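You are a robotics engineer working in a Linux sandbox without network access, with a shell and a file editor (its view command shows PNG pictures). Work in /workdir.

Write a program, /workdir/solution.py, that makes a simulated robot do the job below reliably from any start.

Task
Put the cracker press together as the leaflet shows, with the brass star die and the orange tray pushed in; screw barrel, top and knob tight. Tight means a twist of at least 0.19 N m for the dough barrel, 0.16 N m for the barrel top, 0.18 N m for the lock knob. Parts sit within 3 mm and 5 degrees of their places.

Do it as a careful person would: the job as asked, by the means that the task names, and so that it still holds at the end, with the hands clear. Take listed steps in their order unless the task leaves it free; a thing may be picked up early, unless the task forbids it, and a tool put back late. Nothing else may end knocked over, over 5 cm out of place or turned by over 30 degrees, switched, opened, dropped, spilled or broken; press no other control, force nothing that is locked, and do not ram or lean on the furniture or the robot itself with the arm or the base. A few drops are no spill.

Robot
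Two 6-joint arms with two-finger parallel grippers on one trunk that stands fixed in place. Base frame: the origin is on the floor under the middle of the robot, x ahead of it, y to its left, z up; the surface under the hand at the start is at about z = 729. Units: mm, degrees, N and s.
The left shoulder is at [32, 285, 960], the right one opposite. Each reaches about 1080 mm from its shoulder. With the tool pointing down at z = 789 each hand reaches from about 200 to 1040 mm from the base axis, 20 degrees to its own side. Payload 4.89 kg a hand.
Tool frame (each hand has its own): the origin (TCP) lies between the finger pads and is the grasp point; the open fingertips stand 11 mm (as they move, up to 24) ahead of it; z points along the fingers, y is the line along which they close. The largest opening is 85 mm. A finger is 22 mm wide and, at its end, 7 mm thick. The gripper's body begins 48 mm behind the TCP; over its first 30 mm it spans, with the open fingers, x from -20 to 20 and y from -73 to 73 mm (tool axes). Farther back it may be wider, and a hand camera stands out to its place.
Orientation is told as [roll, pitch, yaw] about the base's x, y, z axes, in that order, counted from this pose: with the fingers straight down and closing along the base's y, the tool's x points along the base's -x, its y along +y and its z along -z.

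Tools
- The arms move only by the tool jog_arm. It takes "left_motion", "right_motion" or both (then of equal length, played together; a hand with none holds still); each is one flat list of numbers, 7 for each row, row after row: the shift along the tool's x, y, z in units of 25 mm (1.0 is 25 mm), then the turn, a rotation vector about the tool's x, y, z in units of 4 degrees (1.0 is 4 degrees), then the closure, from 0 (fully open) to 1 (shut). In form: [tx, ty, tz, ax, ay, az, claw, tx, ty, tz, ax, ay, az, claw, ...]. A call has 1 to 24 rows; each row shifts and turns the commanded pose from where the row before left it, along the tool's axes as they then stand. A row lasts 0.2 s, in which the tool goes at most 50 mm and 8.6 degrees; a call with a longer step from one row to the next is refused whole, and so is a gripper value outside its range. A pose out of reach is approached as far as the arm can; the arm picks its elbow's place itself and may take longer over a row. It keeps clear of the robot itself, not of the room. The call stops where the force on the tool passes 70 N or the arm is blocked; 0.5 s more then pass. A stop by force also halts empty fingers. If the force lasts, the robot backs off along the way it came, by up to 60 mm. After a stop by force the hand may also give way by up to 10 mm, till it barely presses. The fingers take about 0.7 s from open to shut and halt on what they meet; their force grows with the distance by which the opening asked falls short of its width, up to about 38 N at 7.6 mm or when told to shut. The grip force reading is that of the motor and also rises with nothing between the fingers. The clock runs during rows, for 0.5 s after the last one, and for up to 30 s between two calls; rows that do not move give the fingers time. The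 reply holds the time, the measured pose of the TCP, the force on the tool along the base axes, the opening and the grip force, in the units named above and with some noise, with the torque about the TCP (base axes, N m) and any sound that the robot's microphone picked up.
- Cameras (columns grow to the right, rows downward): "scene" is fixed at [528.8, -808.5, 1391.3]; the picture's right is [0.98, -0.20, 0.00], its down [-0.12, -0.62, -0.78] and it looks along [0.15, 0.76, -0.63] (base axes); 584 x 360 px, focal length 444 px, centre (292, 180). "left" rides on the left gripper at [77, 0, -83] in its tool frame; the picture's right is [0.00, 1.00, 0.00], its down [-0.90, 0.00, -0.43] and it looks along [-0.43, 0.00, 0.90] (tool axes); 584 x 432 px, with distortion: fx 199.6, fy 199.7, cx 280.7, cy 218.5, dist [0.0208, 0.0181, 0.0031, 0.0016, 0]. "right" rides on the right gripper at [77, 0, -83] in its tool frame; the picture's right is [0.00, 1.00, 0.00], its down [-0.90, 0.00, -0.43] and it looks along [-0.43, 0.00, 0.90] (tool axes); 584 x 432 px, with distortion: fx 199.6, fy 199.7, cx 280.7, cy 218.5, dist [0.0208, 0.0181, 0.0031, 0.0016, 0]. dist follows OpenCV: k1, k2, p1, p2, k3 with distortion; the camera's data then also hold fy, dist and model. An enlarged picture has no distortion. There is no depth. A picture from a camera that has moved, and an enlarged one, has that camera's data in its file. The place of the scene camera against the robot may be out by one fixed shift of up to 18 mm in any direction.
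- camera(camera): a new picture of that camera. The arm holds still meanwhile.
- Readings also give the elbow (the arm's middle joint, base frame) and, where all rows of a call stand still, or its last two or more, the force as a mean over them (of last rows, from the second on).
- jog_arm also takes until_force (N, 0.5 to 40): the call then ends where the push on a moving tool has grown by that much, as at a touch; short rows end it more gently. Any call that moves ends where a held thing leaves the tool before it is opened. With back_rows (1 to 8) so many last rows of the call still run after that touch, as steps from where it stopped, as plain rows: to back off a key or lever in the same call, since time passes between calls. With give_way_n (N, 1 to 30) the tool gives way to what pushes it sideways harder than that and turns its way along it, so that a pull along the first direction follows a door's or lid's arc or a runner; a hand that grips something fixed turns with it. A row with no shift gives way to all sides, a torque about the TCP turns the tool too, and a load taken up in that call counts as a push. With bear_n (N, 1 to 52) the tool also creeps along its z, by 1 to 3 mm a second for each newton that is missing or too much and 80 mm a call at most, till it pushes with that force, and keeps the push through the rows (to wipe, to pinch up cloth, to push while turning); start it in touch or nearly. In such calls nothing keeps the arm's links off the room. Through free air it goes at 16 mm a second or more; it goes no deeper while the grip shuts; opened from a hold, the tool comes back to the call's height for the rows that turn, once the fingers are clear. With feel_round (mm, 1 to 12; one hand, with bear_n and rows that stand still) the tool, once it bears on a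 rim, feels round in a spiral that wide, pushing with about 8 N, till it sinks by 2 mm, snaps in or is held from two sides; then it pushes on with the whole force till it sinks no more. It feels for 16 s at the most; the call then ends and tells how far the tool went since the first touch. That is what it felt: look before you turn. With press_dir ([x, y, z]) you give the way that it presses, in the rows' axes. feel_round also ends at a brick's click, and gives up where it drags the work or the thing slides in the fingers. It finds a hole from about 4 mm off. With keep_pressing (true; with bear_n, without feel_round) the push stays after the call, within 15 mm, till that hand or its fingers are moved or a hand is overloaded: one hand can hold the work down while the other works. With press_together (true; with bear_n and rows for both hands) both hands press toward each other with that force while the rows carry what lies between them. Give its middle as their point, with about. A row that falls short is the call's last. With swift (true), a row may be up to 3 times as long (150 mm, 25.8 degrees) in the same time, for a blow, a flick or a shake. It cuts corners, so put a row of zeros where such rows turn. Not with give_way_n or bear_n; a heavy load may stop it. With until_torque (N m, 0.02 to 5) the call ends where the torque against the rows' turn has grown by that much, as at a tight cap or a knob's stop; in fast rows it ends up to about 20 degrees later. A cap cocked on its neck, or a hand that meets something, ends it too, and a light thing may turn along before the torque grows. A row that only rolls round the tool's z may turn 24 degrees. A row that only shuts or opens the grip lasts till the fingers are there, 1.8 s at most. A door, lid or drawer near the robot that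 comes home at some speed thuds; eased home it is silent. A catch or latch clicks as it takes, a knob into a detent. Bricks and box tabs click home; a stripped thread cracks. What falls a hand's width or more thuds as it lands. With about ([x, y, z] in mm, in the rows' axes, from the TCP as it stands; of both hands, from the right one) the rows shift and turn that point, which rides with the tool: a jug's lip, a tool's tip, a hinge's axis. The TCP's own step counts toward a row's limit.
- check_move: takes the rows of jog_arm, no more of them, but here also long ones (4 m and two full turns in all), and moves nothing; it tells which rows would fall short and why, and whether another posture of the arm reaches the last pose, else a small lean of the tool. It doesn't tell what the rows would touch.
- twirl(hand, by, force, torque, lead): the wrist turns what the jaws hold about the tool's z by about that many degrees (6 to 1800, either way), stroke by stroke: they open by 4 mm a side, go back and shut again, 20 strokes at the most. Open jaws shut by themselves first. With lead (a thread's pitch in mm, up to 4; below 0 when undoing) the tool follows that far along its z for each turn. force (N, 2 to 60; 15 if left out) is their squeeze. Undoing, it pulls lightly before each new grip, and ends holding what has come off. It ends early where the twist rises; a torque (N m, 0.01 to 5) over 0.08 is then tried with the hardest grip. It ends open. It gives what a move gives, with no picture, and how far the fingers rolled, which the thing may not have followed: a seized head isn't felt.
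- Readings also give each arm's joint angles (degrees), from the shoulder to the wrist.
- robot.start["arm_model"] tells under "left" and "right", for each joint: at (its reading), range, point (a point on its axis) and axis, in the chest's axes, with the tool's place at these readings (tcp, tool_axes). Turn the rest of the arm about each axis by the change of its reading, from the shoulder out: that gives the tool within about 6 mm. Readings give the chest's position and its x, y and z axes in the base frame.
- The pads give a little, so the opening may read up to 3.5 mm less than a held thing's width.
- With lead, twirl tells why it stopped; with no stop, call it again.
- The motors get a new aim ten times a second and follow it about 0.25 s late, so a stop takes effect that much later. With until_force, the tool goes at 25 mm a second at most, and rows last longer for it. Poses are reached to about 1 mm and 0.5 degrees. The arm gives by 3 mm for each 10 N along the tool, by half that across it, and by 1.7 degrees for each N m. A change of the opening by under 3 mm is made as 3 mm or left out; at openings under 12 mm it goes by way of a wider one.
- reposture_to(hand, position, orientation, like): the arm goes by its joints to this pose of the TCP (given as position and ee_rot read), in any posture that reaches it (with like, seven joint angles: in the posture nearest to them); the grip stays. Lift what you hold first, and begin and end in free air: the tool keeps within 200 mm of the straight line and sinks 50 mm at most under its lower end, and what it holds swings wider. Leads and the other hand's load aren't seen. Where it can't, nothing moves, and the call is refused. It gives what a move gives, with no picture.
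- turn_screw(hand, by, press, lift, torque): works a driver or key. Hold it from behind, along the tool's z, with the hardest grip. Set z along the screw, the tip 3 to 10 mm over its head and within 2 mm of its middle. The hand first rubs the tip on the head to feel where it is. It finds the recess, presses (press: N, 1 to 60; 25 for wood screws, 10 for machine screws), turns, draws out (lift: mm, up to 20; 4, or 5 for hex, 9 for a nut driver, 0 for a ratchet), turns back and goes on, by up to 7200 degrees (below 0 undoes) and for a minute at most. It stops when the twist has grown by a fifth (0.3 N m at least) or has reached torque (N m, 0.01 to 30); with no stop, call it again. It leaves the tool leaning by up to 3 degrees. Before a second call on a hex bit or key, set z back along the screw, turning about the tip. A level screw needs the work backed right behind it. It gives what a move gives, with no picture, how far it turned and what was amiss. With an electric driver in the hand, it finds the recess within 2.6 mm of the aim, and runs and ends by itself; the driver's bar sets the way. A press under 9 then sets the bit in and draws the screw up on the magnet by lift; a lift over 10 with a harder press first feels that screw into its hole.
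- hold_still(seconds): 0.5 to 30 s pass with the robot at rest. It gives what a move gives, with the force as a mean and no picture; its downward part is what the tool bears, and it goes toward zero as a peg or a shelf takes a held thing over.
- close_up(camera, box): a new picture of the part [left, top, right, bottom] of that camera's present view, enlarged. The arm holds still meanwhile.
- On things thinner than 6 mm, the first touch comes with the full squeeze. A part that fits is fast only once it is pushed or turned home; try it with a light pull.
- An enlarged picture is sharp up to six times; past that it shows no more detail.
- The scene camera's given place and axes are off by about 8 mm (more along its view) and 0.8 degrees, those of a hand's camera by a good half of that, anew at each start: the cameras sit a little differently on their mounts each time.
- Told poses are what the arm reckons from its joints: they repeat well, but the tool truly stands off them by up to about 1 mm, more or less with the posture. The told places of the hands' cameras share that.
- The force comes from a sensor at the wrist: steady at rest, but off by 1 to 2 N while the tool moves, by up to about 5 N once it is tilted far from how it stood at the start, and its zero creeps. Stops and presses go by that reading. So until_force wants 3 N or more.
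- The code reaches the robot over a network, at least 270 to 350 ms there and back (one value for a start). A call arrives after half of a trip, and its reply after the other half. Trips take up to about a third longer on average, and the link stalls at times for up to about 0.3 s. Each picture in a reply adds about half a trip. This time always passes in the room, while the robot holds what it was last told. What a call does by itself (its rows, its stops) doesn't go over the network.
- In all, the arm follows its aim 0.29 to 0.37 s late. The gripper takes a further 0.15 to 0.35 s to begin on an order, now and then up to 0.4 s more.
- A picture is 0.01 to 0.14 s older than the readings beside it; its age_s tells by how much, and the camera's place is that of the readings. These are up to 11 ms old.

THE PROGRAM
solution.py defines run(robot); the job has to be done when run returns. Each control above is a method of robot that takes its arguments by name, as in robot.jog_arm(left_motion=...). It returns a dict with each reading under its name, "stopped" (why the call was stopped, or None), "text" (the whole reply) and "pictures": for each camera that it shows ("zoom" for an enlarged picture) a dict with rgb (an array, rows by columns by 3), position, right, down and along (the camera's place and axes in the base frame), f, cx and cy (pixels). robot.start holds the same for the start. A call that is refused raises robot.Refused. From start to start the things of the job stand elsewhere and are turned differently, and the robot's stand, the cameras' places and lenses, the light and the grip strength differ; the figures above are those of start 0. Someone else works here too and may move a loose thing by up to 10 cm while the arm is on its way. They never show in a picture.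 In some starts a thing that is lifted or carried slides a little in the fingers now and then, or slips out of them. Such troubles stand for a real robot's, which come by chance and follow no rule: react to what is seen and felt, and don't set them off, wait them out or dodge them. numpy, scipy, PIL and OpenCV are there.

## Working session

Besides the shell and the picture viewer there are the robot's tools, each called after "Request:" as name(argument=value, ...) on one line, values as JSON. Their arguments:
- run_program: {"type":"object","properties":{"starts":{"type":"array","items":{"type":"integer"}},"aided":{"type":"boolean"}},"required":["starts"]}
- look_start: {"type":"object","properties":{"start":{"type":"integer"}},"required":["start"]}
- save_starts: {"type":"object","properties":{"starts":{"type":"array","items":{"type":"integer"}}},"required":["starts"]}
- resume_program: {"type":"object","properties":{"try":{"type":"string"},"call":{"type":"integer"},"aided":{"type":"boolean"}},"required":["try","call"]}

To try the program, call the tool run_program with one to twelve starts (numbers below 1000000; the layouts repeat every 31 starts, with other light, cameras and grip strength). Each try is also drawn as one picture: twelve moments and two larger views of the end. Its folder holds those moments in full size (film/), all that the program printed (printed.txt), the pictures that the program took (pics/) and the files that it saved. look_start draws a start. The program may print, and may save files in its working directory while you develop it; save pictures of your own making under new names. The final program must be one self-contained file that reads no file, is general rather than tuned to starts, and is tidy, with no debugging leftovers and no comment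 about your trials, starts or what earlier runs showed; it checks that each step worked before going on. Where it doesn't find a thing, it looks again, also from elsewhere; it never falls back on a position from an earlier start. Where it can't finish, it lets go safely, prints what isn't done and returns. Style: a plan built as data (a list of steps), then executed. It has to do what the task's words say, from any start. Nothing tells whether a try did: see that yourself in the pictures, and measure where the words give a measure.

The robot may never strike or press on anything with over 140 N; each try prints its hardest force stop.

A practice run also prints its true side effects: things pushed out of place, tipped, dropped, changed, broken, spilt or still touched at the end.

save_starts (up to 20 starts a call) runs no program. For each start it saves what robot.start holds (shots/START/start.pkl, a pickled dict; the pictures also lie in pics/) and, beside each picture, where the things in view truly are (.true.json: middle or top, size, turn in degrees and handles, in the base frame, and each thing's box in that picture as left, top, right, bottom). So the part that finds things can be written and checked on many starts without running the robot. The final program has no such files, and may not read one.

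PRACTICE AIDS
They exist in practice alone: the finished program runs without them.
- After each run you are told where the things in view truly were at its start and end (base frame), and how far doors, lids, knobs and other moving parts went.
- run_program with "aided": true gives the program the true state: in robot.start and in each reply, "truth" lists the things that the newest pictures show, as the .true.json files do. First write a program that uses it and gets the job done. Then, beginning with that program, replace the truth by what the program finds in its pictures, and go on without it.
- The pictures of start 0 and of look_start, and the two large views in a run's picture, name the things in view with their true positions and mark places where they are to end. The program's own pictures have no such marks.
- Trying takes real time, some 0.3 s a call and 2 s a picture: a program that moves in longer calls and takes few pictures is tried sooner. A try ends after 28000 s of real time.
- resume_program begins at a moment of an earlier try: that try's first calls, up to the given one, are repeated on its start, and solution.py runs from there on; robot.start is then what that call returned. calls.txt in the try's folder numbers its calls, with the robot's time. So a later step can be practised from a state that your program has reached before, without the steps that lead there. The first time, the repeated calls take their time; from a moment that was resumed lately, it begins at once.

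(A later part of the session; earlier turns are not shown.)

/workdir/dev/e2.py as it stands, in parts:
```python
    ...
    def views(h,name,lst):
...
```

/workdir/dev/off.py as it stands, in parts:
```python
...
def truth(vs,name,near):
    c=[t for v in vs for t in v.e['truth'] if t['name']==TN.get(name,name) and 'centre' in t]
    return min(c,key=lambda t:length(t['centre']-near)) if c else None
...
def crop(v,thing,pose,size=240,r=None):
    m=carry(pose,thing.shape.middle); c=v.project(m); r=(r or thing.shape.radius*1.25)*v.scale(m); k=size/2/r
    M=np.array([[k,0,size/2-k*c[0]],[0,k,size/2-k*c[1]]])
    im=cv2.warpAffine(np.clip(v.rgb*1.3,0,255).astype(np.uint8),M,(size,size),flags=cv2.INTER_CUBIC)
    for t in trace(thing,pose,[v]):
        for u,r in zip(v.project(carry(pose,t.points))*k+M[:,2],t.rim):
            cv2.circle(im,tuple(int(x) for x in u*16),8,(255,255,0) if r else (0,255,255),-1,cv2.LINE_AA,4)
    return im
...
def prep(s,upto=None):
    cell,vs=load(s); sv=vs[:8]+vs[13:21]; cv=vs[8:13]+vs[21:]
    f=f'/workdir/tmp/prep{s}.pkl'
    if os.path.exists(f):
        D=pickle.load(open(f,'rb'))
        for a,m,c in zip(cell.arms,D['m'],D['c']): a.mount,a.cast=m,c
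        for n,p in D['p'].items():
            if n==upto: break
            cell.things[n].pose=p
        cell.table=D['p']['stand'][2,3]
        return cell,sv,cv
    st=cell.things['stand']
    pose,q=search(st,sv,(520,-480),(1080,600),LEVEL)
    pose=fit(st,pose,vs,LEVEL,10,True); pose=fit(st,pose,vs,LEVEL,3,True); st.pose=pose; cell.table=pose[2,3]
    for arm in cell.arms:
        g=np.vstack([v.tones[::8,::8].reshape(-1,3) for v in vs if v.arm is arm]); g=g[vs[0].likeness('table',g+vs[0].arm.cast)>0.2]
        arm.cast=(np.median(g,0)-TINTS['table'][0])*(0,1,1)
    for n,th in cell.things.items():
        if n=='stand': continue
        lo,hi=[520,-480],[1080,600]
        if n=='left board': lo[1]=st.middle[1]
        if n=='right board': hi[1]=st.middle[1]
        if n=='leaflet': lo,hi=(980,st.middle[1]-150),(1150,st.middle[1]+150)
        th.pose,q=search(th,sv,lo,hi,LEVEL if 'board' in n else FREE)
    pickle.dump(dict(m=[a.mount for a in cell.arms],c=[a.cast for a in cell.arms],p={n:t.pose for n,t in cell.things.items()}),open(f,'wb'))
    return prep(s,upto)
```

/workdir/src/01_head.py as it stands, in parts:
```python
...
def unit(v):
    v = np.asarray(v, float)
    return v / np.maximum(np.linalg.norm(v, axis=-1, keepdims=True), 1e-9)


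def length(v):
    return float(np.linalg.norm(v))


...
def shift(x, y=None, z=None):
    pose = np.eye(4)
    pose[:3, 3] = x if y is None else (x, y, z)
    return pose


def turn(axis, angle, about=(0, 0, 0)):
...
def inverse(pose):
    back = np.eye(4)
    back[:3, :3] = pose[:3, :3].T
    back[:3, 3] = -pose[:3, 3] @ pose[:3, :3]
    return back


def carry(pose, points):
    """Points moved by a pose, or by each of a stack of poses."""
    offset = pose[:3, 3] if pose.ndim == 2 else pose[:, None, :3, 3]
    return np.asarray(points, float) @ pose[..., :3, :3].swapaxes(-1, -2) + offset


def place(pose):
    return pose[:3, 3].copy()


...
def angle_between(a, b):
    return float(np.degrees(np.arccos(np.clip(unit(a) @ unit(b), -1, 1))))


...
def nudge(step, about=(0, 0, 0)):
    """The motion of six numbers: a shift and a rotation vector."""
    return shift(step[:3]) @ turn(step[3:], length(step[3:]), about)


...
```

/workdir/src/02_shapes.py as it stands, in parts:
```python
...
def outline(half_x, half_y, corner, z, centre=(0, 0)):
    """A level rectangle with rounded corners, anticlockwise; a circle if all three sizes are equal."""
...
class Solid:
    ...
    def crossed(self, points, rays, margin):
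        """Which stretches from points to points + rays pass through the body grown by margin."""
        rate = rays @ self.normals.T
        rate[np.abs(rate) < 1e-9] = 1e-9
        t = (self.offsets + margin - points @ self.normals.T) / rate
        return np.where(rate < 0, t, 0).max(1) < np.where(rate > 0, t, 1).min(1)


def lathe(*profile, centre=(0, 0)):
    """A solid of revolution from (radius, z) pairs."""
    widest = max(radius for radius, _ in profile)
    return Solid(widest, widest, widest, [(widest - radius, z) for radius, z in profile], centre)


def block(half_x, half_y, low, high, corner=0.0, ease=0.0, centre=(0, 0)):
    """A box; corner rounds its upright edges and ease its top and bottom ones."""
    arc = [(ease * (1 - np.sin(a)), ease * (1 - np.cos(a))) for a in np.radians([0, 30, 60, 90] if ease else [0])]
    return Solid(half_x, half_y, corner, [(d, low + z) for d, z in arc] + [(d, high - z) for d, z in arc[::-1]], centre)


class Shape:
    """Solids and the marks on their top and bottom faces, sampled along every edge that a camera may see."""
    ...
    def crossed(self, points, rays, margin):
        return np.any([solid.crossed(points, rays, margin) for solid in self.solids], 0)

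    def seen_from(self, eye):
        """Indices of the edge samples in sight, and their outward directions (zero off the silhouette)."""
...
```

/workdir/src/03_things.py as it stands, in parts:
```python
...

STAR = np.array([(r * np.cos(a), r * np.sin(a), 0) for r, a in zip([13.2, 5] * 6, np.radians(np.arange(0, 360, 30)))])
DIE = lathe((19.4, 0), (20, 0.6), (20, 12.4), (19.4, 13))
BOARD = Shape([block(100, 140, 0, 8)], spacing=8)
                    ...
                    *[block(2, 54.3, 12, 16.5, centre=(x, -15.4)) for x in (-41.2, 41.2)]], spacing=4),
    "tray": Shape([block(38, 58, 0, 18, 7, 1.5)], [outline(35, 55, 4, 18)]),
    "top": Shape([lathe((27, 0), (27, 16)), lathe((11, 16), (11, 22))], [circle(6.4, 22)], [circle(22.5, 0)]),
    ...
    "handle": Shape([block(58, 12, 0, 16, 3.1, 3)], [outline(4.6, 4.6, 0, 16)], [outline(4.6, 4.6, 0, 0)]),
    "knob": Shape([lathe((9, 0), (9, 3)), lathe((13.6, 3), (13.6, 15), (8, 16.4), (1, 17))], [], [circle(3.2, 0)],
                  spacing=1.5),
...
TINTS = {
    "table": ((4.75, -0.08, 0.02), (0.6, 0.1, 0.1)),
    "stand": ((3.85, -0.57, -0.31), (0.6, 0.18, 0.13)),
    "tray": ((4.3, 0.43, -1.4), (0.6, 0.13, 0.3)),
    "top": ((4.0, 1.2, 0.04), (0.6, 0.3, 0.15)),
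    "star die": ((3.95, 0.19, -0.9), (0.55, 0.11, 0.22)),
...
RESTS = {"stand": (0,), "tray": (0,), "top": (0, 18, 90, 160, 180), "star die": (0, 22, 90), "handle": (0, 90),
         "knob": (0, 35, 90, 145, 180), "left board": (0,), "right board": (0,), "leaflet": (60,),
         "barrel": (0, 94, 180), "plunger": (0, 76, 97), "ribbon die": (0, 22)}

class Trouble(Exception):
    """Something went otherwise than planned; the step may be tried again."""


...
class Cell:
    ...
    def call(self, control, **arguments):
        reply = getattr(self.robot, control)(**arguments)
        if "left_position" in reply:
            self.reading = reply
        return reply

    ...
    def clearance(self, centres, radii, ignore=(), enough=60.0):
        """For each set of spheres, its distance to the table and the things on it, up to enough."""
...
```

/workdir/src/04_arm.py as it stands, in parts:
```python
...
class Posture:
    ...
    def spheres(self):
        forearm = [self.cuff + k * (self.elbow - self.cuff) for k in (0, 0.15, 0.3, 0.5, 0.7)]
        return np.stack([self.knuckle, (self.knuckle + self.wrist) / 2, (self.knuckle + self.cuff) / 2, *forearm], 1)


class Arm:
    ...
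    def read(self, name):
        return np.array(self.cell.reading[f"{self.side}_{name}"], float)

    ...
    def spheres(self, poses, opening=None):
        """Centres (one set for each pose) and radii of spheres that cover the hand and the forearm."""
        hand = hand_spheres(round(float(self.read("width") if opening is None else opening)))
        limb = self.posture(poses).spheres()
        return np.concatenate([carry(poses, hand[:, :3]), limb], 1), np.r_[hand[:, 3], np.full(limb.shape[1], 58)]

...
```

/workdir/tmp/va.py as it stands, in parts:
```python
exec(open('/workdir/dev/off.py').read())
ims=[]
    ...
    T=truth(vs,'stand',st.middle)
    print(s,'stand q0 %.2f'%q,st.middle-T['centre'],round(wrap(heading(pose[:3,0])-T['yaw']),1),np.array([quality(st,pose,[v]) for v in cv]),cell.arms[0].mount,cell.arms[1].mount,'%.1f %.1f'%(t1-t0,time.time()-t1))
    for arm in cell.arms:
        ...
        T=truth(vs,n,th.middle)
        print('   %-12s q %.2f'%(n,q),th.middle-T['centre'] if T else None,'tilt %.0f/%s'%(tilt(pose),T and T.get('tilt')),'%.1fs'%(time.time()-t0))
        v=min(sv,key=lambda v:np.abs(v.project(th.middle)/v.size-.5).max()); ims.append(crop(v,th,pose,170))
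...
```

View /workdir/tmp/a.png

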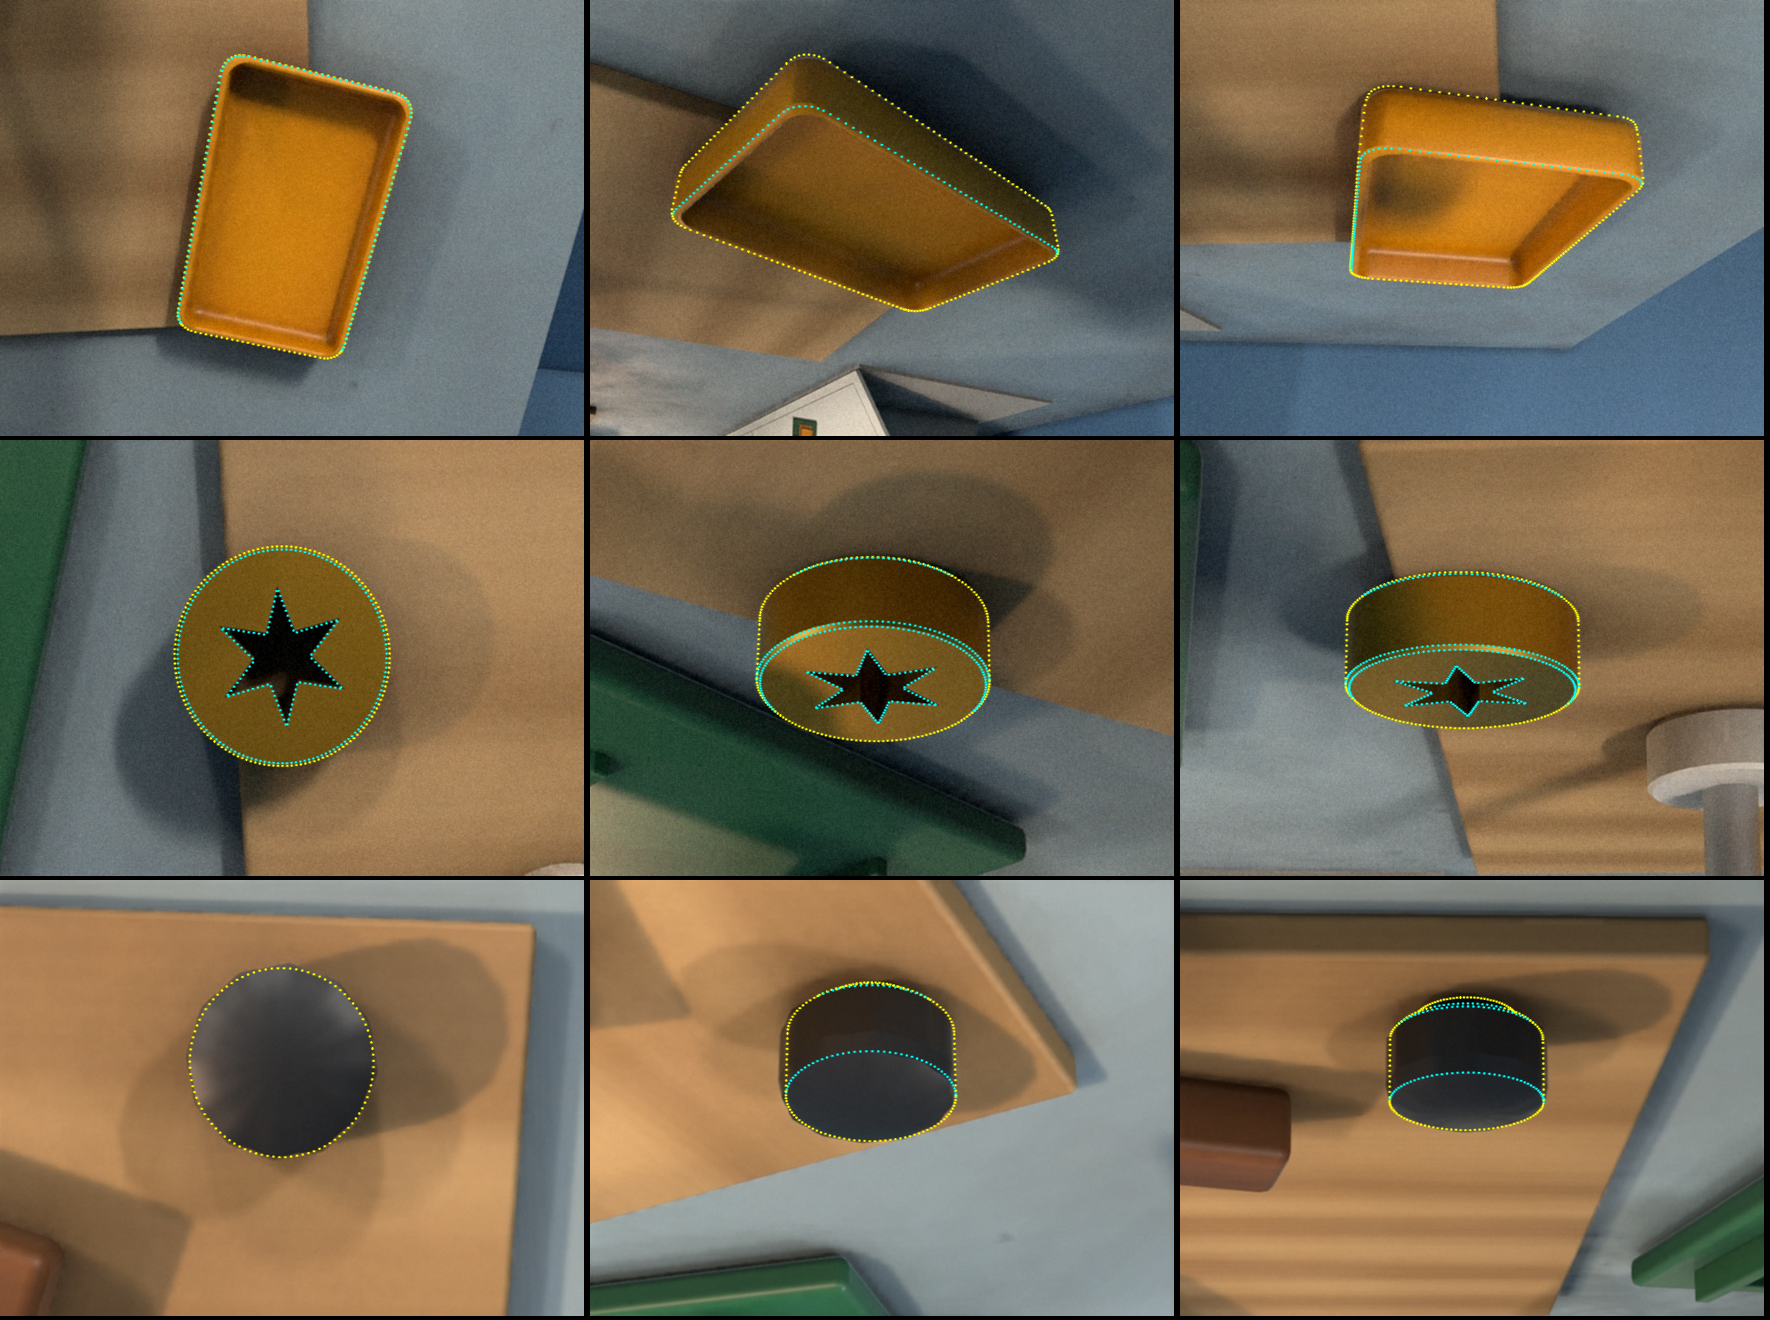

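```bash
cd /workdir && cat > src/05_vision.py <<'EOF'

# ------------------------------------------------------------------ vision

# How far a fit may take a pose: along x, y and z, and round them.
FREE = (20, 20, 20, 25, 25, 25)
LEVEL = (20, 20, 20, 0.01, 0.01, 25)
SLIDING = (20, 20, 0.3, 0.01, 0.01, 25)
FIXED = (0.01,) * 6


def sample(image, spots):
    """The image at an array of (column, row) spots."""
    spots = np.asarray(spots, np.float32)
    flat = np.resize(spots, (spots.size // 2000 + 1, 1000, 2))
    values = cv2.remap(image, flat, None, cv2.INTER_LINEAR, borderMode=cv2.BORDER_REPLICATE)
    return values.reshape(-1, 3)[:spots.size // 2].reshape(*spots.shape[:-1], 3)


class View:
    """An undistorted picture from a hand's camera."""

    def __init__(self, picture, arm):
        self.arm = arm
        self.f, self.centre = picture["f"], np.array([picture["cx"], picture["cy"]]) - 0.5
        self.told = shift(picture["position"])
        self.told[:3, :3] = Rotation.from_matrix(np.c_[picture["right"], picture["down"], picture["along"]]).as_matrix()
        r, g, b = cv2.split(np.log(cv2.GaussianBlur(np.asarray(picture["rgb"], np.float32), (0, 0), 0.9) + 8))
        self.tones = cv2.merge([(r + g + b) / 3, r - g, b - g])
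        self.size = np.array(r.shape[::-1])
        self.faint = max(0.012, 2.5 * np.median(np.linalg.norm(np.diff(self.tones[::9], axis=1), axis=2)))
        arms = [a.spheres(a.pose[None]) for a in arm.cell.arms]
        arms = np.vstack([np.c_[centres[0], radii + 1.5] for centres, radii in arms])
        self.arms = arms[carry(inverse(self.told), arms[:, :3])[:, 2] > arms[:, 3]]
        self.doubt = 0.6
        self.adjust(np.zeros(2))

    def adjust(self, drift):
        """Set the camera's pose from its mount and from how far this one picture is taken to be off sideways."""
        self.camera = self.told @ nudge(self.arm.mount) @ shift(*drift, 0)

    def scale(self, point):
        """Pixels to the mm at a point."""
        return self.f / max(carry(inverse(self.camera), point)[2], 20)

    def project(self, points):
        local = carry(inverse(self.camera), points)
        return local[..., :2] / np.maximum(local[..., 2:], 1) * self.f + self.centre

    def frames(self, spots, margin=-3):
        return ((spots > -margin) & (spots < self.size + margin - 1)).all(-1)

    def shows(self, points, thing=None):
        """Which points are in the picture and hidden neither by an arm nor by any other thing."""
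        shown = self.frames(self.project(points))
        eye, points = place(self.camera), points[shown]
        rays, centres = unit(points - eye), self.arms[:, :3] - eye
        along = rays @ centres.T
        nearest = np.minimum(along, np.linalg.norm(points - eye, axis=1)[:, None])
        clear = ((centres ** 2).sum(1) + nearest * (nearest - 2 * along) > self.arms[:, 3] ** 2).all(1)
        for other in self.arm.cell.things.values():
            if other is not thing and other.pose is not None and other.shape is not BOARD:
                near = clear & (np.linalg.norm(np.cross(rays, other.middle - eye), axis=1) < other.shape.radius)
                if near.any():
                    local = carry(inverse(other.pose), np.vstack([eye, points[near]]))
                    clear[near] = ~other.shape.crossed(local[1:], local[0] - local[1:], 0.3)
        shown[shown] = clear
        return shown

    def likeness(self, name, tones):
        """How much tones look like a thing, from 0 to 1."""
        mean, spread = TINTS[name]
        return np.exp(-0.5 * (((tones - self.arm.cast - mean) / spread) ** 2).sum(-1))

    def ridges(self, slack):
        """For eight directions, a map of how clear an edge runs that way within slack pixels."""
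        small = cv2.resize(self.tones, None, fx=2 / slack, fy=2 / slack, interpolation=cv2.INTER_AREA)
        down, right = np.gradient(small, axis=(0, 1))
        xx, xy, yy = [cv2.transform(a * b, np.ones((1, 3))) for a, b in ((right, right), (right, down), (down, down))]
        power = xx + yy + 1e-9
        maps = []
        for angle in np.radians(np.arange(0, 180, 22.5, dtype=np.float32)):
            c, s = np.cos(angle), np.sin(angle)
            clear = np.maximum(4 * (s * s * xx - 2 * s * c * xy + c * c * yy) - 3 * power, 0) / (power + 0.035 ** 2)
            maps.append(cv2.blur(cv2.dilate(clear, np.ones((3, 3), np.uint8)), (3, 3)))
        return np.array(maps)


class Tracing:
    """The edges of a thing that one view would show, and the edges that the picture has near them."""

    def __init__(self, view, thing, pose):
        self.view, self.thing = view, thing
        shape = thing.shape
        index, out = shape.seen_from(carry(inverse(pose), place(view.camera)))
        weights = shape.share[index] * np.where(out.any(1), 1, 0.5)
        shown = view.shows(carry(pose, shape.points[index]), thing)
        self.points, self.tangents, self.out = shape.points[index[shown]], shape.tangents[index[shown]], out[shown]
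        self.weights = weights[shown] / weights.sum()
        self.rim = self.out.any(1)
        self.scale = view.scale(carry(pose, self.points.mean(0))) if shown.any() else 1
        self.sigma = np.hypot(0.8, 0.3 * self.scale)

    def measure(self, pose, reach):
        """Find the four likeliest edges within reach mm across each sample, and how the samples move with the pose."""
        view, points = self.view, carry(pose, self.points)
        spots = view.project(points)
        along = unit(view.project(carry(pose, self.points + 0.1 * self.tangents)) - spots)
        across = along[:, ::-1] * (-1, 1)
        across[((view.project(carry(pose, self.points + self.out)) - spots) * across).sum(1) < 0] *= -1
        span = int(np.clip(reach * self.scale, 3, 50)) + 3
        lines = spots[:, None] + np.arange(-span, span + 1)[:, None] * across[:, None]
        aside = np.clip(0.6 * self.scale, 1.3, 4) * along[:, None]
        tones = sample(view.tones, [lines - aside, lines, lines + aside]).mean(0)
        slope = np.linalg.norm(np.diff(tones, axis=1) * (1, 1.4, 1.2), axis=2)
        peak = slope[:, 2:-2]
        clear = (peak >= slope[:, 1:-3]) * (peak > slope[:, 3:-1]) * peak ** 2 / (peak ** 2 + view.faint ** 2)
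        rise = np.diff(np.log(slope + 1e-4) + (tones[:, 1:, 0] + tones[:, :-1, 0]) / 2, axis=1)
        before, after = rise[:, 1:-2], rise[:, 2:-1]
        offsets = np.arange(2.5 - span, span - 2) + np.clip((before + after) / np.maximum(before - after, 0.05) / 2, -1.5, 1.5)
        like = np.sqrt(view.likeness(self.thing.name, tones))
        apt = np.where(self.rim[:, None], (0.15 + like[:, :-5]) * (1 - 0.6 * like[:, 5:]), 0.6) * clear * peak ** 0.3
        best = np.argsort(-apt, axis=1)[:, :4]
        self.offsets, self.clear, self.apt = (np.take_along_axis(a, best, 1) for a in (offsets, clear, apt))
        self.inner = like[:, span - 3]
        local = carry(inverse(view.camera), points)
        pull = np.c_[across, -(across * local[:, :2]).sum(1) / local[:, 2]] * view.f / local[:, 2:]
        self.by_camera = -np.c_[pull, np.radians(np.cross(local, pull))]
        pull = pull @ view.camera[:3, :3].T
        self.by_pose = np.c_[pull, np.radians(np.cross(points - carry(pose, self.thing.shape.middle), pull))]

    def targets(self, expected, reach):
        """Where each sample's edge likely lies, given where it is expected, and the weight that this deserves."""
        sigma = max(self.sigma, 0.5 * reach * self.scale)
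        odds = self.apt * np.exp(-0.5 * ((self.offsets - expected[:, None]) / sigma) ** 2) + 1e-12
        total = odds.sum(1)
        return (odds * self.offsets).sum(1) / total, 20 * self.weights * total / (total + 0.1) / (self.sigma * sigma)

    def agreement(self):
        """The shares of the edges that are found in place, and of the outline that has the thing's colour."""
        found = (self.clear * np.exp(-0.25 * (self.offsets / self.sigma) ** 2)).max(1)
        return np.average(found, weights=self.weights), np.average(self.inner, weights=self.weights * self.rim + 1e-9)


def trace(thing, pose, views):
    middle = carry(pose, thing.shape.middle)
    tracings = [Tracing(view, thing, pose) for view in views
                if view.frames(view.project(middle), thing.shape.radius * view.scale(middle))]
    return [tracing for tracing in tracings if tracing.weights.sum() > 0.1]


def fit(thing, pose, views, leeway=FREE, reach=6.0, calibrate=()):
    """Draw a pose to the edges within reach in the views, and with it the camera mounts of the arms to calibrate.

    Returns the pose and how well the views bear it out, from 0 to 1.
    """
    arms = list(calibrate)
    stiffness = np.concatenate([leeway, *[(3, 3, 6, 0.5, 0.5, 0.5)] * len(arms), *[[v.doubt] * 2 for v in views]]) ** -2.0
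    state = np.concatenate([np.zeros(6), *[arm.mount for arm in arms], np.zeros(2 * len(views))])
    mounts, drifts = state[6:6 + 6 * len(arms)].reshape(-1, 6), state[6 + 6 * len(arms):].reshape(-1, 2)
    for k, reach in enumerate(np.geomspace(reach, 0.6, 7)):
        for view, drift in zip(views, drifts):
            view.adjust(drift)
        if k in (0, 2, 5):
            tracings = trace(thing, pose, views)
        for tracing in tracings:
            tracing.measure(pose, reach)
        slopes = [np.hstack([t.by_pose, *[t.by_camera * (arm is t.view.arm) for arm in arms],
                             *[t.by_camera[:, :2] * (view is t.view) for view in views]]) for t in tracings]
        step = np.zeros(len(state))
        for narrowing in (1, 0.9, 0.8, 0.7, 0.6):
            matrix, vector = np.diag(stiffness), -stiffness * state
            for tracing, slope in zip(tracings, slopes):
                targets, weights = tracing.targets(slope @ step, reach * narrowing)
                matrix += slope.T @ (slope * weights[:, None])
                vector += slope.T @ (targets * weights)
            step = np.linalg.solve(matrix, vector)
        state += step
        pose = nudge(step[:6], carry(pose, thing.shape.middle)) @ pose
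        for arm, mount in zip(arms, mounts):
            arm.mount = mount.copy()
    shares = np.array([tracing.weights.sum() for tracing in tracings])
    edges, colour = shares @ np.reshape([tracing.agreement() for tracing in tracings], (-1, 2)) / (shares.sum() + 0.02)
    return pose, edges * min(1, 0.2 + 1.6 * colour)


def best_fit(thing, poses, views, leeway=FREE, reach=6.0):
    return max((fit(thing, pose, views, leeway, reach) for pose in poses), key=lambda found: found[1], default=(None, 0))


def likely_spots(thing, views, low, high, pitch):
    """The points of a level grid between two corners where the views show a thing's colour and are not blank."""
    grid = np.moveaxis(np.mgrid[low[0]:high[0]:pitch, low[1]:high[1]:pitch, low[2]:low[2] + 0.5], 0, -1)[:, :, 0]
    votes, voters = np.zeros((2, *grid.shape[:2]))
    window = (int(max(3, 1.5 * thing.shape.radius / pitch)),) * 2
    for view in views:
        spots = view.project(grid)
        tones, framed = sample(view.tones, spots), view.frames(spots)
        contrast = np.maximum(cv2.blur(tones ** 2, window) - cv2.blur(tones, window) ** 2, 0).sum(2)
        votes += framed * view.likeness(thing.name, tones) * np.minimum(contrast / 0.006, 1)
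        voters += framed
    votes = ndimage.gaussian_filter(votes / (voters + 0.3), 0.5 * thing.shape.solids[0].corners[:, 1].std() / pitch)
    likely = votes > 0.25 * votes.max()
    return grid[likely], votes[likely] / (votes.max() + 1e-9)


def outline_scores(view, ridges, shape, turns, spots):
    """For each spot of a shape's first solid and each turn about that, how much of its outline lies on edges."""
    points = shape.points - shape.solids[0].middle
    eyes = (place(view.camera) - spots.mean(0)) @ turns
    a, b = (eyes @ side.T > (points * side).sum(1) for side in (shape.left, shape.right))
    running = np.cumsum(shape.share * np.where(a != b, 1, 0.5 * (shape.sharp & a)), axis=1)
    index = np.array([np.searchsorted(row, row[-1] * np.arange(0.01, 1, 0.02)) for row in running])
    points, tangents = points[index] @ turns.swapaxes(1, 2), shape.tangents[index] @ turns.swapaxes(1, 2)
    along = view.project(points + spots.mean(0) + tangents) - view.project(points + spots.mean(0))
    way = np.round(np.arctan2(along[..., 1], along[..., 0]) * 8 / np.pi).astype(int) % 8
    x, y, z = ((points @ axis).astype(np.float32) + ((spots - place(view.camera)) @ axis).astype(np.float32)[:, None, None]
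               for axis in view.camera[:3, :3].T)
    small = ridges.shape[2] / view.size[0]
    column, row = (np.clip(v / z * float(view.f * small) + float((c + 0.5) * small + 1), 0, n + 1).astype(np.int32)
                   for v, c, n in zip((x, y), view.centre, ridges.shape[:0:-1]))
    return np.pad(ridges, ((0, 0), (1, 1), (1, 1)), constant_values=0.2)[way, row, column].mean(2)


def guesses(thing, views, low, high, pitch):
    """Rough poses of a thing that rests somewhere between two corners of the table, the likeliest first."""
    shape, cell = thing.shape, views[0].arm.cell
    anchor = shape.solids[0].middle
    ridges = functools.cache(lambda v: v.ridges(max(2, 0.8 * pitch * v.scale(np.r_[(low + high) / 2, cell.table]))))
    found = []
    for rest in RESTS[thing.name]:
        yaws = np.arange(0, 360 if rest % 180 else SYMMETRY[thing.name], np.clip(600 / shape.radius, 3, 20))
        turns = np.array([turn(Z, yaw) @ turn(X, rest) for yaw in yaws])
        height = cell.table + 4 - carry(turns[0], shape.corners - anchor)[:, 2].min()
        spots, votes = likely_spots(thing, views, np.r_[low, height], high, pitch)
        patches = (spots[:, :2] - low) // 140 @ (1, 100)
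        for patch in np.unique(patches):
            some = spots[patches == patch]
            nearest = sorted(views, key=lambda v: np.abs(v.project(some.mean(0)) / v.size - 0.5).max())[:3]
            scores = np.mean([outline_scores(v, ridges(v), shape, turns[:, :3, :3], some) for v in nearest], 0)
            found += zip(scores.max(1) * votes[patches == patch] ** 0.2, some, turns[scores.argmax(1)])
    chosen = []
    for _, spot, turned in sorted(found, key=lambda guess: -guess[0])[:500]:
        pose = shift(spot) @ turned @ shift(-anchor)
        new = all(length(carry(pose - other, shape.middle)) > 2.5 * pitch
                  or angle_between(pose[:3, 2], other[:3, 2]) > 25 for other in chosen)
        if new and (shape is BOARD or cell.clearance(carry(pose, shape.skin), 0, [thing]) > -8):
            chosen.append(pose)
            yield pose


def search(thing, views, low, high, leeway=FREE):
    """The best pose of a thing between two corners of the table, and how well the views bear it out."""
    pitch = np.clip(thing.shape.radius / 10, 3, 8)
    for view in views:
        view.adjust(np.zeros(2))
    rough = guesses(thing, views, np.asarray(low, float), np.asarray(high, float), pitch)
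    return best_fit(thing, list(itertools.islice(rough, 6)), views, leeway, 1.6 * pitch)

EOF
python - <<'EOF'
s=open('/workdir/src/03_things.py').read()
s=s.replace('''

class Trouble''','''
# The turn about its axis that leaves each thing as it was; 1 for the round ones.
SYMMETRY = {"stand": 360, "tray": 180, "top": 1, "star die": 60, "handle": 180, "knob": 1, "left board": 180,
            "right board": 180, "leaflet": 360, "barrel": 1, "plunger": 1, "ribbon die": 180}


class Trouble''')
s=s.replace("[13.2, 5]","[12.9, 5.3]")
s=s.replace("lathe((13.6, 3), (13.6, 15), (8, 16.4), (1, 17))","lathe((12.9, 3), (13.75, 10), (13, 15), (8, 16.4), (1, 17))")
s=s.replace("Shape([block(38, 58, 0, 18, 7, 1.5)], [outline(35, 55, 4, 18)])","Shape([block(38, 58, 0, 18, 8, 1.5)], [outline(35, 55, 5, 18), outline(37.4, 57.4, 7.4, 17.7)])")
open('/workdir/src/03_things.py','w').write(s)
s=open('/workdir/dev/off.py').read()
s=s.replace("pose=fit(st,pose,vs,LEVEL,10,True); pose=fit(st,pose,vs,LEVEL,3,True)","pose,q=fit(st,pose,vs,LEVEL,10,cell.arms); pose,q=fit(st,pose,vs,LEVEL,3,cell.arms)")
open('/workdir/dev/off.py','w').write(s)
s=open('/workdir/dev/v1.py').read()
s=s.replace("pose=fit(st,pose,vs,LEVEL,10,True); pose=fit(st,pose,vs,LEVEL,3,True)","pose,_=fit(st,pose,vs,LEVEL,10,cell.arms); pose,_=fit(st,pose,vs,LEVEL,3,cell.arms)").replace("quality(st,pose,[v])","fit(st,pose,[v],FIXED,2)[1]")
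open('/workdir/dev/v1.py','w').write(s)
EOF
cat > dev/v1.sh <<'EOF'
cd /workdir
(sed 's#grid(ims,cols=11)#grid(ims,"tmp/a.png",11)#' dev/v1.py > tmp/va.py; sed 's#grid(ims,cols=11)#grid(ims,"tmp/b.png",11)#' dev/v1.py > tmp/vb.py; python tmp/va.py 93 94 95 96 97 98 99 100 > tmp/a.txt & python tmp/vb.py 101 102 103 104 105 106 107 108 > tmp/b.txt; wait); cat tmp/a.txt tmp/b.txt | grep stand | cut -c1-100; for n in tray top 'star die' handle knob 'left board' 'right board' leaflet barrel plunger 'ribbon die'; do echo -n "$n: "; cat tmp/a.txt tmp/b.txt | grep "  $n" | sed 's/.* q //; s/  */ /g; s/tilt //' | tr '\n' '|'; echo; done
EOF
sed -i "s/th.middle-T\['centre'\] if T else None/round(length(th.middle-T['centre']),1) if T else None/" dev/v1.py; rm tmp/prep*; bash dev/v1.sh
```

```text
93 stand q0 0.80 [-0.44 -0.29  0.11] -0.4 [0.9  0.91 0.87 0.84 0.91 0.9  0.88 0.91 0.85 0.89] [-1.04
94 stand q0 0.61 [-0.09  0.86 -0.04] -0.2 [0.88 0.86 0.83 0.8  0.87 0.91 0.89 0.85 0.84 0.91] [-1.1 
95 stand q0 0.70 [-0.35 -0.08  2.03] -0.5 [0.88 0.87 0.83 0.86 0.9  0.92 0.89 0.87 0.84 0.92] [ 2.79
96 stand q0 0.88 [-0.02 -0.76  0.19] 0.1 [0.89 0.85 0.89 0.87 0.89 0.91 0.87 0.87 0.83 0.91] [-1.8  
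97 stand q0 0.74 [0.54 0.42 0.67] 0.6 [0.9  0.87 0.85 0.84 0.91 0.91 0.89 0.87 0.81 0.91] [ 0.29 -2.
98 stand q0 0.60 [0.05 0.23 0.85] -0.4 [0.9  0.9  0.83 0.89 0.9  0.86 0.87 0.87 0.81 0.88] [-0.66  3
99 stand q0 0.81 [-0.62  0.19  1.88] 0.6 [0.86 0.82 0.8  0.85 0.88 0.92 0.93 0.89 0.87 0.9 ] [ 1.49 
100 stand q0 0.73 [ 0.89  0.51 -0.8 ] 0.2 [0.9  0.9  0.81 0.59 0.88 0.9  0.87 0.85 0.84 0.91] [  3.7
101 stand q0 0.70 [0.14 0.2  0.46] 0.5 [0.9  0.87 0.89 0.88 0.9  0.88 0.87 0.87 0.89 0.89] [-2.42 -3
102 stand q0 0.70 [-0.16 -0.51  0.33] -0.4 [0.88 0.85 0.84 0.85 0.9  0.91 0.89 0.86 0.83 0.91] [-5.0
103 stand q0 0.61 [-0.83 -0.74  1.26] -0.2 [0.89 0.88 0.84 0.89 0.91 0.91 0.9  0.85 0.81 0.9 ] [ 0.6
104 stand q0 0.63 [ 0.66 -0.14  0.43] 0.1 [0.86 0.83 0.83 0.67 0.85 0.89 0.84 0.85 0.84 0.9 ] [-2.77
105 stand q0 0.64 [ 1.   -0.46  0.77] 0.1 [0.89 0.87 0.87 0.86 0.88 0.93 0.89 0.87 0.9  0.94] [ 0.01
106 stand q0 0.70 [ 0.08 -0.06  1.03] 0.3 [0.88 0.83 0.83 0.87 0.9  0.9  0.87 0.86 0.81 0.9 ] [-4.03
107 stand q0 0.69 [ 0.27  0.27 -0.04] 0.3 [0.88 0.89 0.89 0.9  0.87 0.89 0.86 0.86 0.87 0.9 ] [-2.49
108 stand q0 0.65 [-1.16 -0.64  0.59] -0.2 [0.84 0.83 0.77 0.6  0.86 0.9  0.89 0.84 0.82 0.9 ] [-0.2
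tray: 0.75 2.2 4/0 1.1s|0.76 5.0 4/0 0.8s|0.75 0.9 3/0 1.0s|0.76 2.4 3/0 0.8s|0.74 3.2 2/0 0.8s|0.73 1.0 12/9 1.1s|0.73 1.3 11/8 1.0s|0.73 4.6 4/0 1.1s|0.78 3.5 4/0 0.5s|0.75 2.8 4/0 1.0s|0.75 1.5 2/0 0.8s|0.70 3.1 4/0 0.6s|0.74 4.8 4/0 0.6s|0.76 2.0 4/0 0.9s|0.73 1.2 4/0 0.9s|0.69 3.0 3/0 1.0s|
top: 0.91 0.8 0/0 1.2s|0.88 0.6 0/0 1.2s|0.88 2.0 3/0 0.9s|0.86 1.4 3/0 0.9s|0.87 1.0 1/0 1.0s|0.88 0.3 0/0 1.2s|0.90 1.8 17/17 1.2s|0.88 1.5 1/0 1.3s|0.86 0.8 11/11 1.1s|0.90 1.1 0/0 1.2s|0.90 1.6 0/0 1.2s|0.87 1.0 0/0 1.3s|0.89 1.4 13/13 1.2s|0.88 0.9 1/0 1.4s|0.88 0.8 1/0 1.1s|0.88 0.7 16/15 1.3s|
star die: 0.89 0.8 2/0 1.1s|0.82 2.3 6/0 1.2s|0.87 1.9 3/0 1.1s|0.90 0.5 1/0 1.0s|0.87 1.4 2/0 0.7s|0.86 0.7 2/0 0.8s|0.84 2.4 23/22 0.9s|0.86 1.7 16/15 1.1s|0.85 1.1 24/23 1.0s|0.90 0.6 2/0 1.0s|0.89 1.8 3/0 1.1s|0.87 1.2 3/0 1.0s|0.86 1.5 3/0 0.9s|0.84 0.9 3/0 1.1s|0.87 0.9 1/0 1.2s|0.86 1.2 1/0 1.2s|
handle: 0.92 0.8 12/12 0.3s|0.91 0.7 6/6 0.6s|0.86 3.2 2/0 0.5s|0.87 1.7 1/0 0.3s|0.88 0.9 0/0 0.5s|0.91 0.7 7/7 0.3s|0.91 2.4 1/0 0.3s|0.92 1.8 2/0 0.6s|0.89 0.6 0/0 0.7s|0.89 0.7 1/0 0.5s|0.82 2.0 4/0 0.6s|0.82 0.4 4/0 0.5s|0.89 1.4 0/0 0.5s|0.88 1.4 1/0 0.6s|0.81 1.0 4/0 0.3s|0.80 1.2 7/0 0.4s|
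knob: 0.93 1.1 2/0 1.1s|0.95 1.6 1/0 1.4s|0.73 1.6 140/41 1.3s|0.92 1.9 1/0 1.3s|0.94 0.8 1/0 1.3s|0.89 1.4 2/0 1.1s|0.93 1.9 1/0 1.2s|0.90 0.5 1/0 1.2s|0.90 1.5 2/0 1.3s|0.91 0.4 1/0 1.2s|0.93 2.6 1/0 1.3s|0.90 0.7 44/44 1.4s|0.92 1.6 46/46 1.1s|0.93 1.0 0/0 1.4s|0.89 0.6 6/0 1.0s|0.86 1.9 2/0 1.2s|
left board: 0.86 1.1 0/0 0.8s|0.89 1.7 0/0 0.6s|0.89 1.5 0/0 0.6s|0.87 1.4 0/0 0.6s|0.86 1.3 0/0 0.6s|0.85 1.1 0/0 0.7s|0.83 1.9 0/0 0.8s|0.86 2.3 0/0 0.7s|0.92 1.5 0/0 0.5s|0.87 1.0 0/0 0.7s|0.81 0.6 0/0 0.7s|0.84 0.7 0/0 0.5s|0.89 0.1 0/0 0.5s|0.83 1.3 0/0 0.7s|0.87 0.8 0/0 0.7s|0.83 1.1 0/0 0.8s|
right board: 0.91 0.9 0/0 0.6s|0.83 1.2 0/0 0.8s|0.91 1.9 0/0 0.6s|0.86 1.8 0/0 0.6s|0.83 1.1 0/0 0.7s|0.84 0.7 0/0 0.5s|0.91 2.1 0/0 0.6s|0.81 1.9 0/0 0.6s|0.86 0.6 0/0 0.9s|0.81 1.4 0/0 0.7s|0.85 1.1 0/0 0.7s|0.80 1.4 0/0 0.8s|0.86 1.6 0/0 0.7s|0.81 0.6 0/0 0.8s|0.82 1.5 0/0 0.6s|0.81 1.2 0/0 0.6s|
leaflet: 0.90 22.9 60/0 0.5s|0.97 22.8 60/0 0.6s|0.95 23.7 60/0 0.5s|0.97 22.1 60/0 0.6s|0.97 22.9 60/0 0.5s|0.96 23.3 60/0 0.5s|0.96 23.1 60/0 0.6s|0.96 22.4 60/0 0.5s|0.97 22.7 60/0 0.5s|0.96 22.3 60/0 0.5s|0.95 22.8 60/0 0.5s|0.96 21.9 60/0 0.5s|0.97 22.3 60/0 0.5s|0.96 22.7 60/0 0.5s|0.97 23.0 60/0 0.5s|0.95 23.4 60/0 0.5s|
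barrel: 0.80 0.7 94/94 1.6s|0.72 1.4 101/100 1.6s|0.83 3.1 94/94 1.2s|0.81 2.1 87/89 1.3s|0.85 1.0 87/88 1.3s|0.78 1.0 88/88 1.1s|0.85 2.3 95/94 1.3s|0.77 0.9 95/94 1.3s|0.79 1.3 88/88 1.6s|0.79 0.9 90/90 1.4s|0.84 1.1 95/94 1.4s|0.75 1.1 95/95 1.4s|0.79 1.6 95/95 1.3s|0.80 1.1 98/98 1.5s|0.76 0.6 90/90 1.3s|0.79 1.0 94/94 1.4s|
plunger: 0.84 1.4 0/0 1.2s|0.84 1.1 0/0 1.4s|0.81 2.9 75/75 1.2s|0.86 1.1 0/0 1.0s|0.83 2.0 0/0 1.2s|0.86 0.8 0/0 1.2s|0.84 2.8 0/0 1.0s|0.88 1.2 0/0 1.1s|0.61 0.7 97/97 1.6s|0.84 0.4 0/0 1.3s|0.87 2.3 0/0 1.1s|0.78 1.5 97/97 1.4s|0.85 1.6 0/0 1.3s|0.76 1.8 97/97 1.3s|0.84 1.1 0/0 1.3s|0.84 1.3 0/0 1.3s|
ribbon die: 0.83 1.2 2/0 1.8s|0.79 1.2 2/0 1.5s|0.85 2.4 2/0 1.7s|0.84 0.6 4/0 1.8s|0.82 1.6 5/0 1.6s|0.83 0.6 2/0 1.8s|0.83 2.2 1/0 2.3s|0.82 2.0 4/0 1.9s|0.94 556.3 42/0 1.6s|0.83 0.9 3/0 1.9s|0.83 1.6 3/0 1.8s|0.79 1.0 4/0 1.7s|0.82 1.1 2/0 1.5s|0.80 0.7 3/0 1.8s|0.83 0.7 3/0 1.9s|0.79 1.5 1/0 1.5s|
```

```bash
cd /workdir && sed -i 's/    return pose, edges \* min(1, 0.2 + 1.6 \* colour)/    return pose, edges * min(1, 0.2 + 1.6 * colour) * min(1, 0.3 + 1.8 * shares.max(initial=0))/' src/05_vision.py && cat > dev/v4.py <<'EOF'
exec(open('/workdir/dev/off.py').read())
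ims=[]
for s in (94,100):
    cell,sv,cv=prep(s); th=cell.things['tray']; T=truth(sv,'tray',np.zeros(3))
    p=shift(T['centre'])@turn(Z,T['yaw'])@shift(0,0,-9); p[2,3]=cell.table+8
    p,q=fit(th,p,sv,SLIDING,3); print(q)
    for v in sorted(sv,key=lambda v:np.abs(v.project(th.middle)/v.size-.5).max())[:4]: ims.append(crop(v,th,p,460))
cell,sv,cv=prep(101); th=cell.things['plunger']
for v in sorted(sv,key=lambda v:np.abs(v.project(th.middle)/v.size-.5).max())[:4]: ims.append(crop(v,th,th.pose,460))
grid(ims,cols=4)
EOF
python dev/v4.py
```

```text
0.6423220497134079
0.6361379559386209
```

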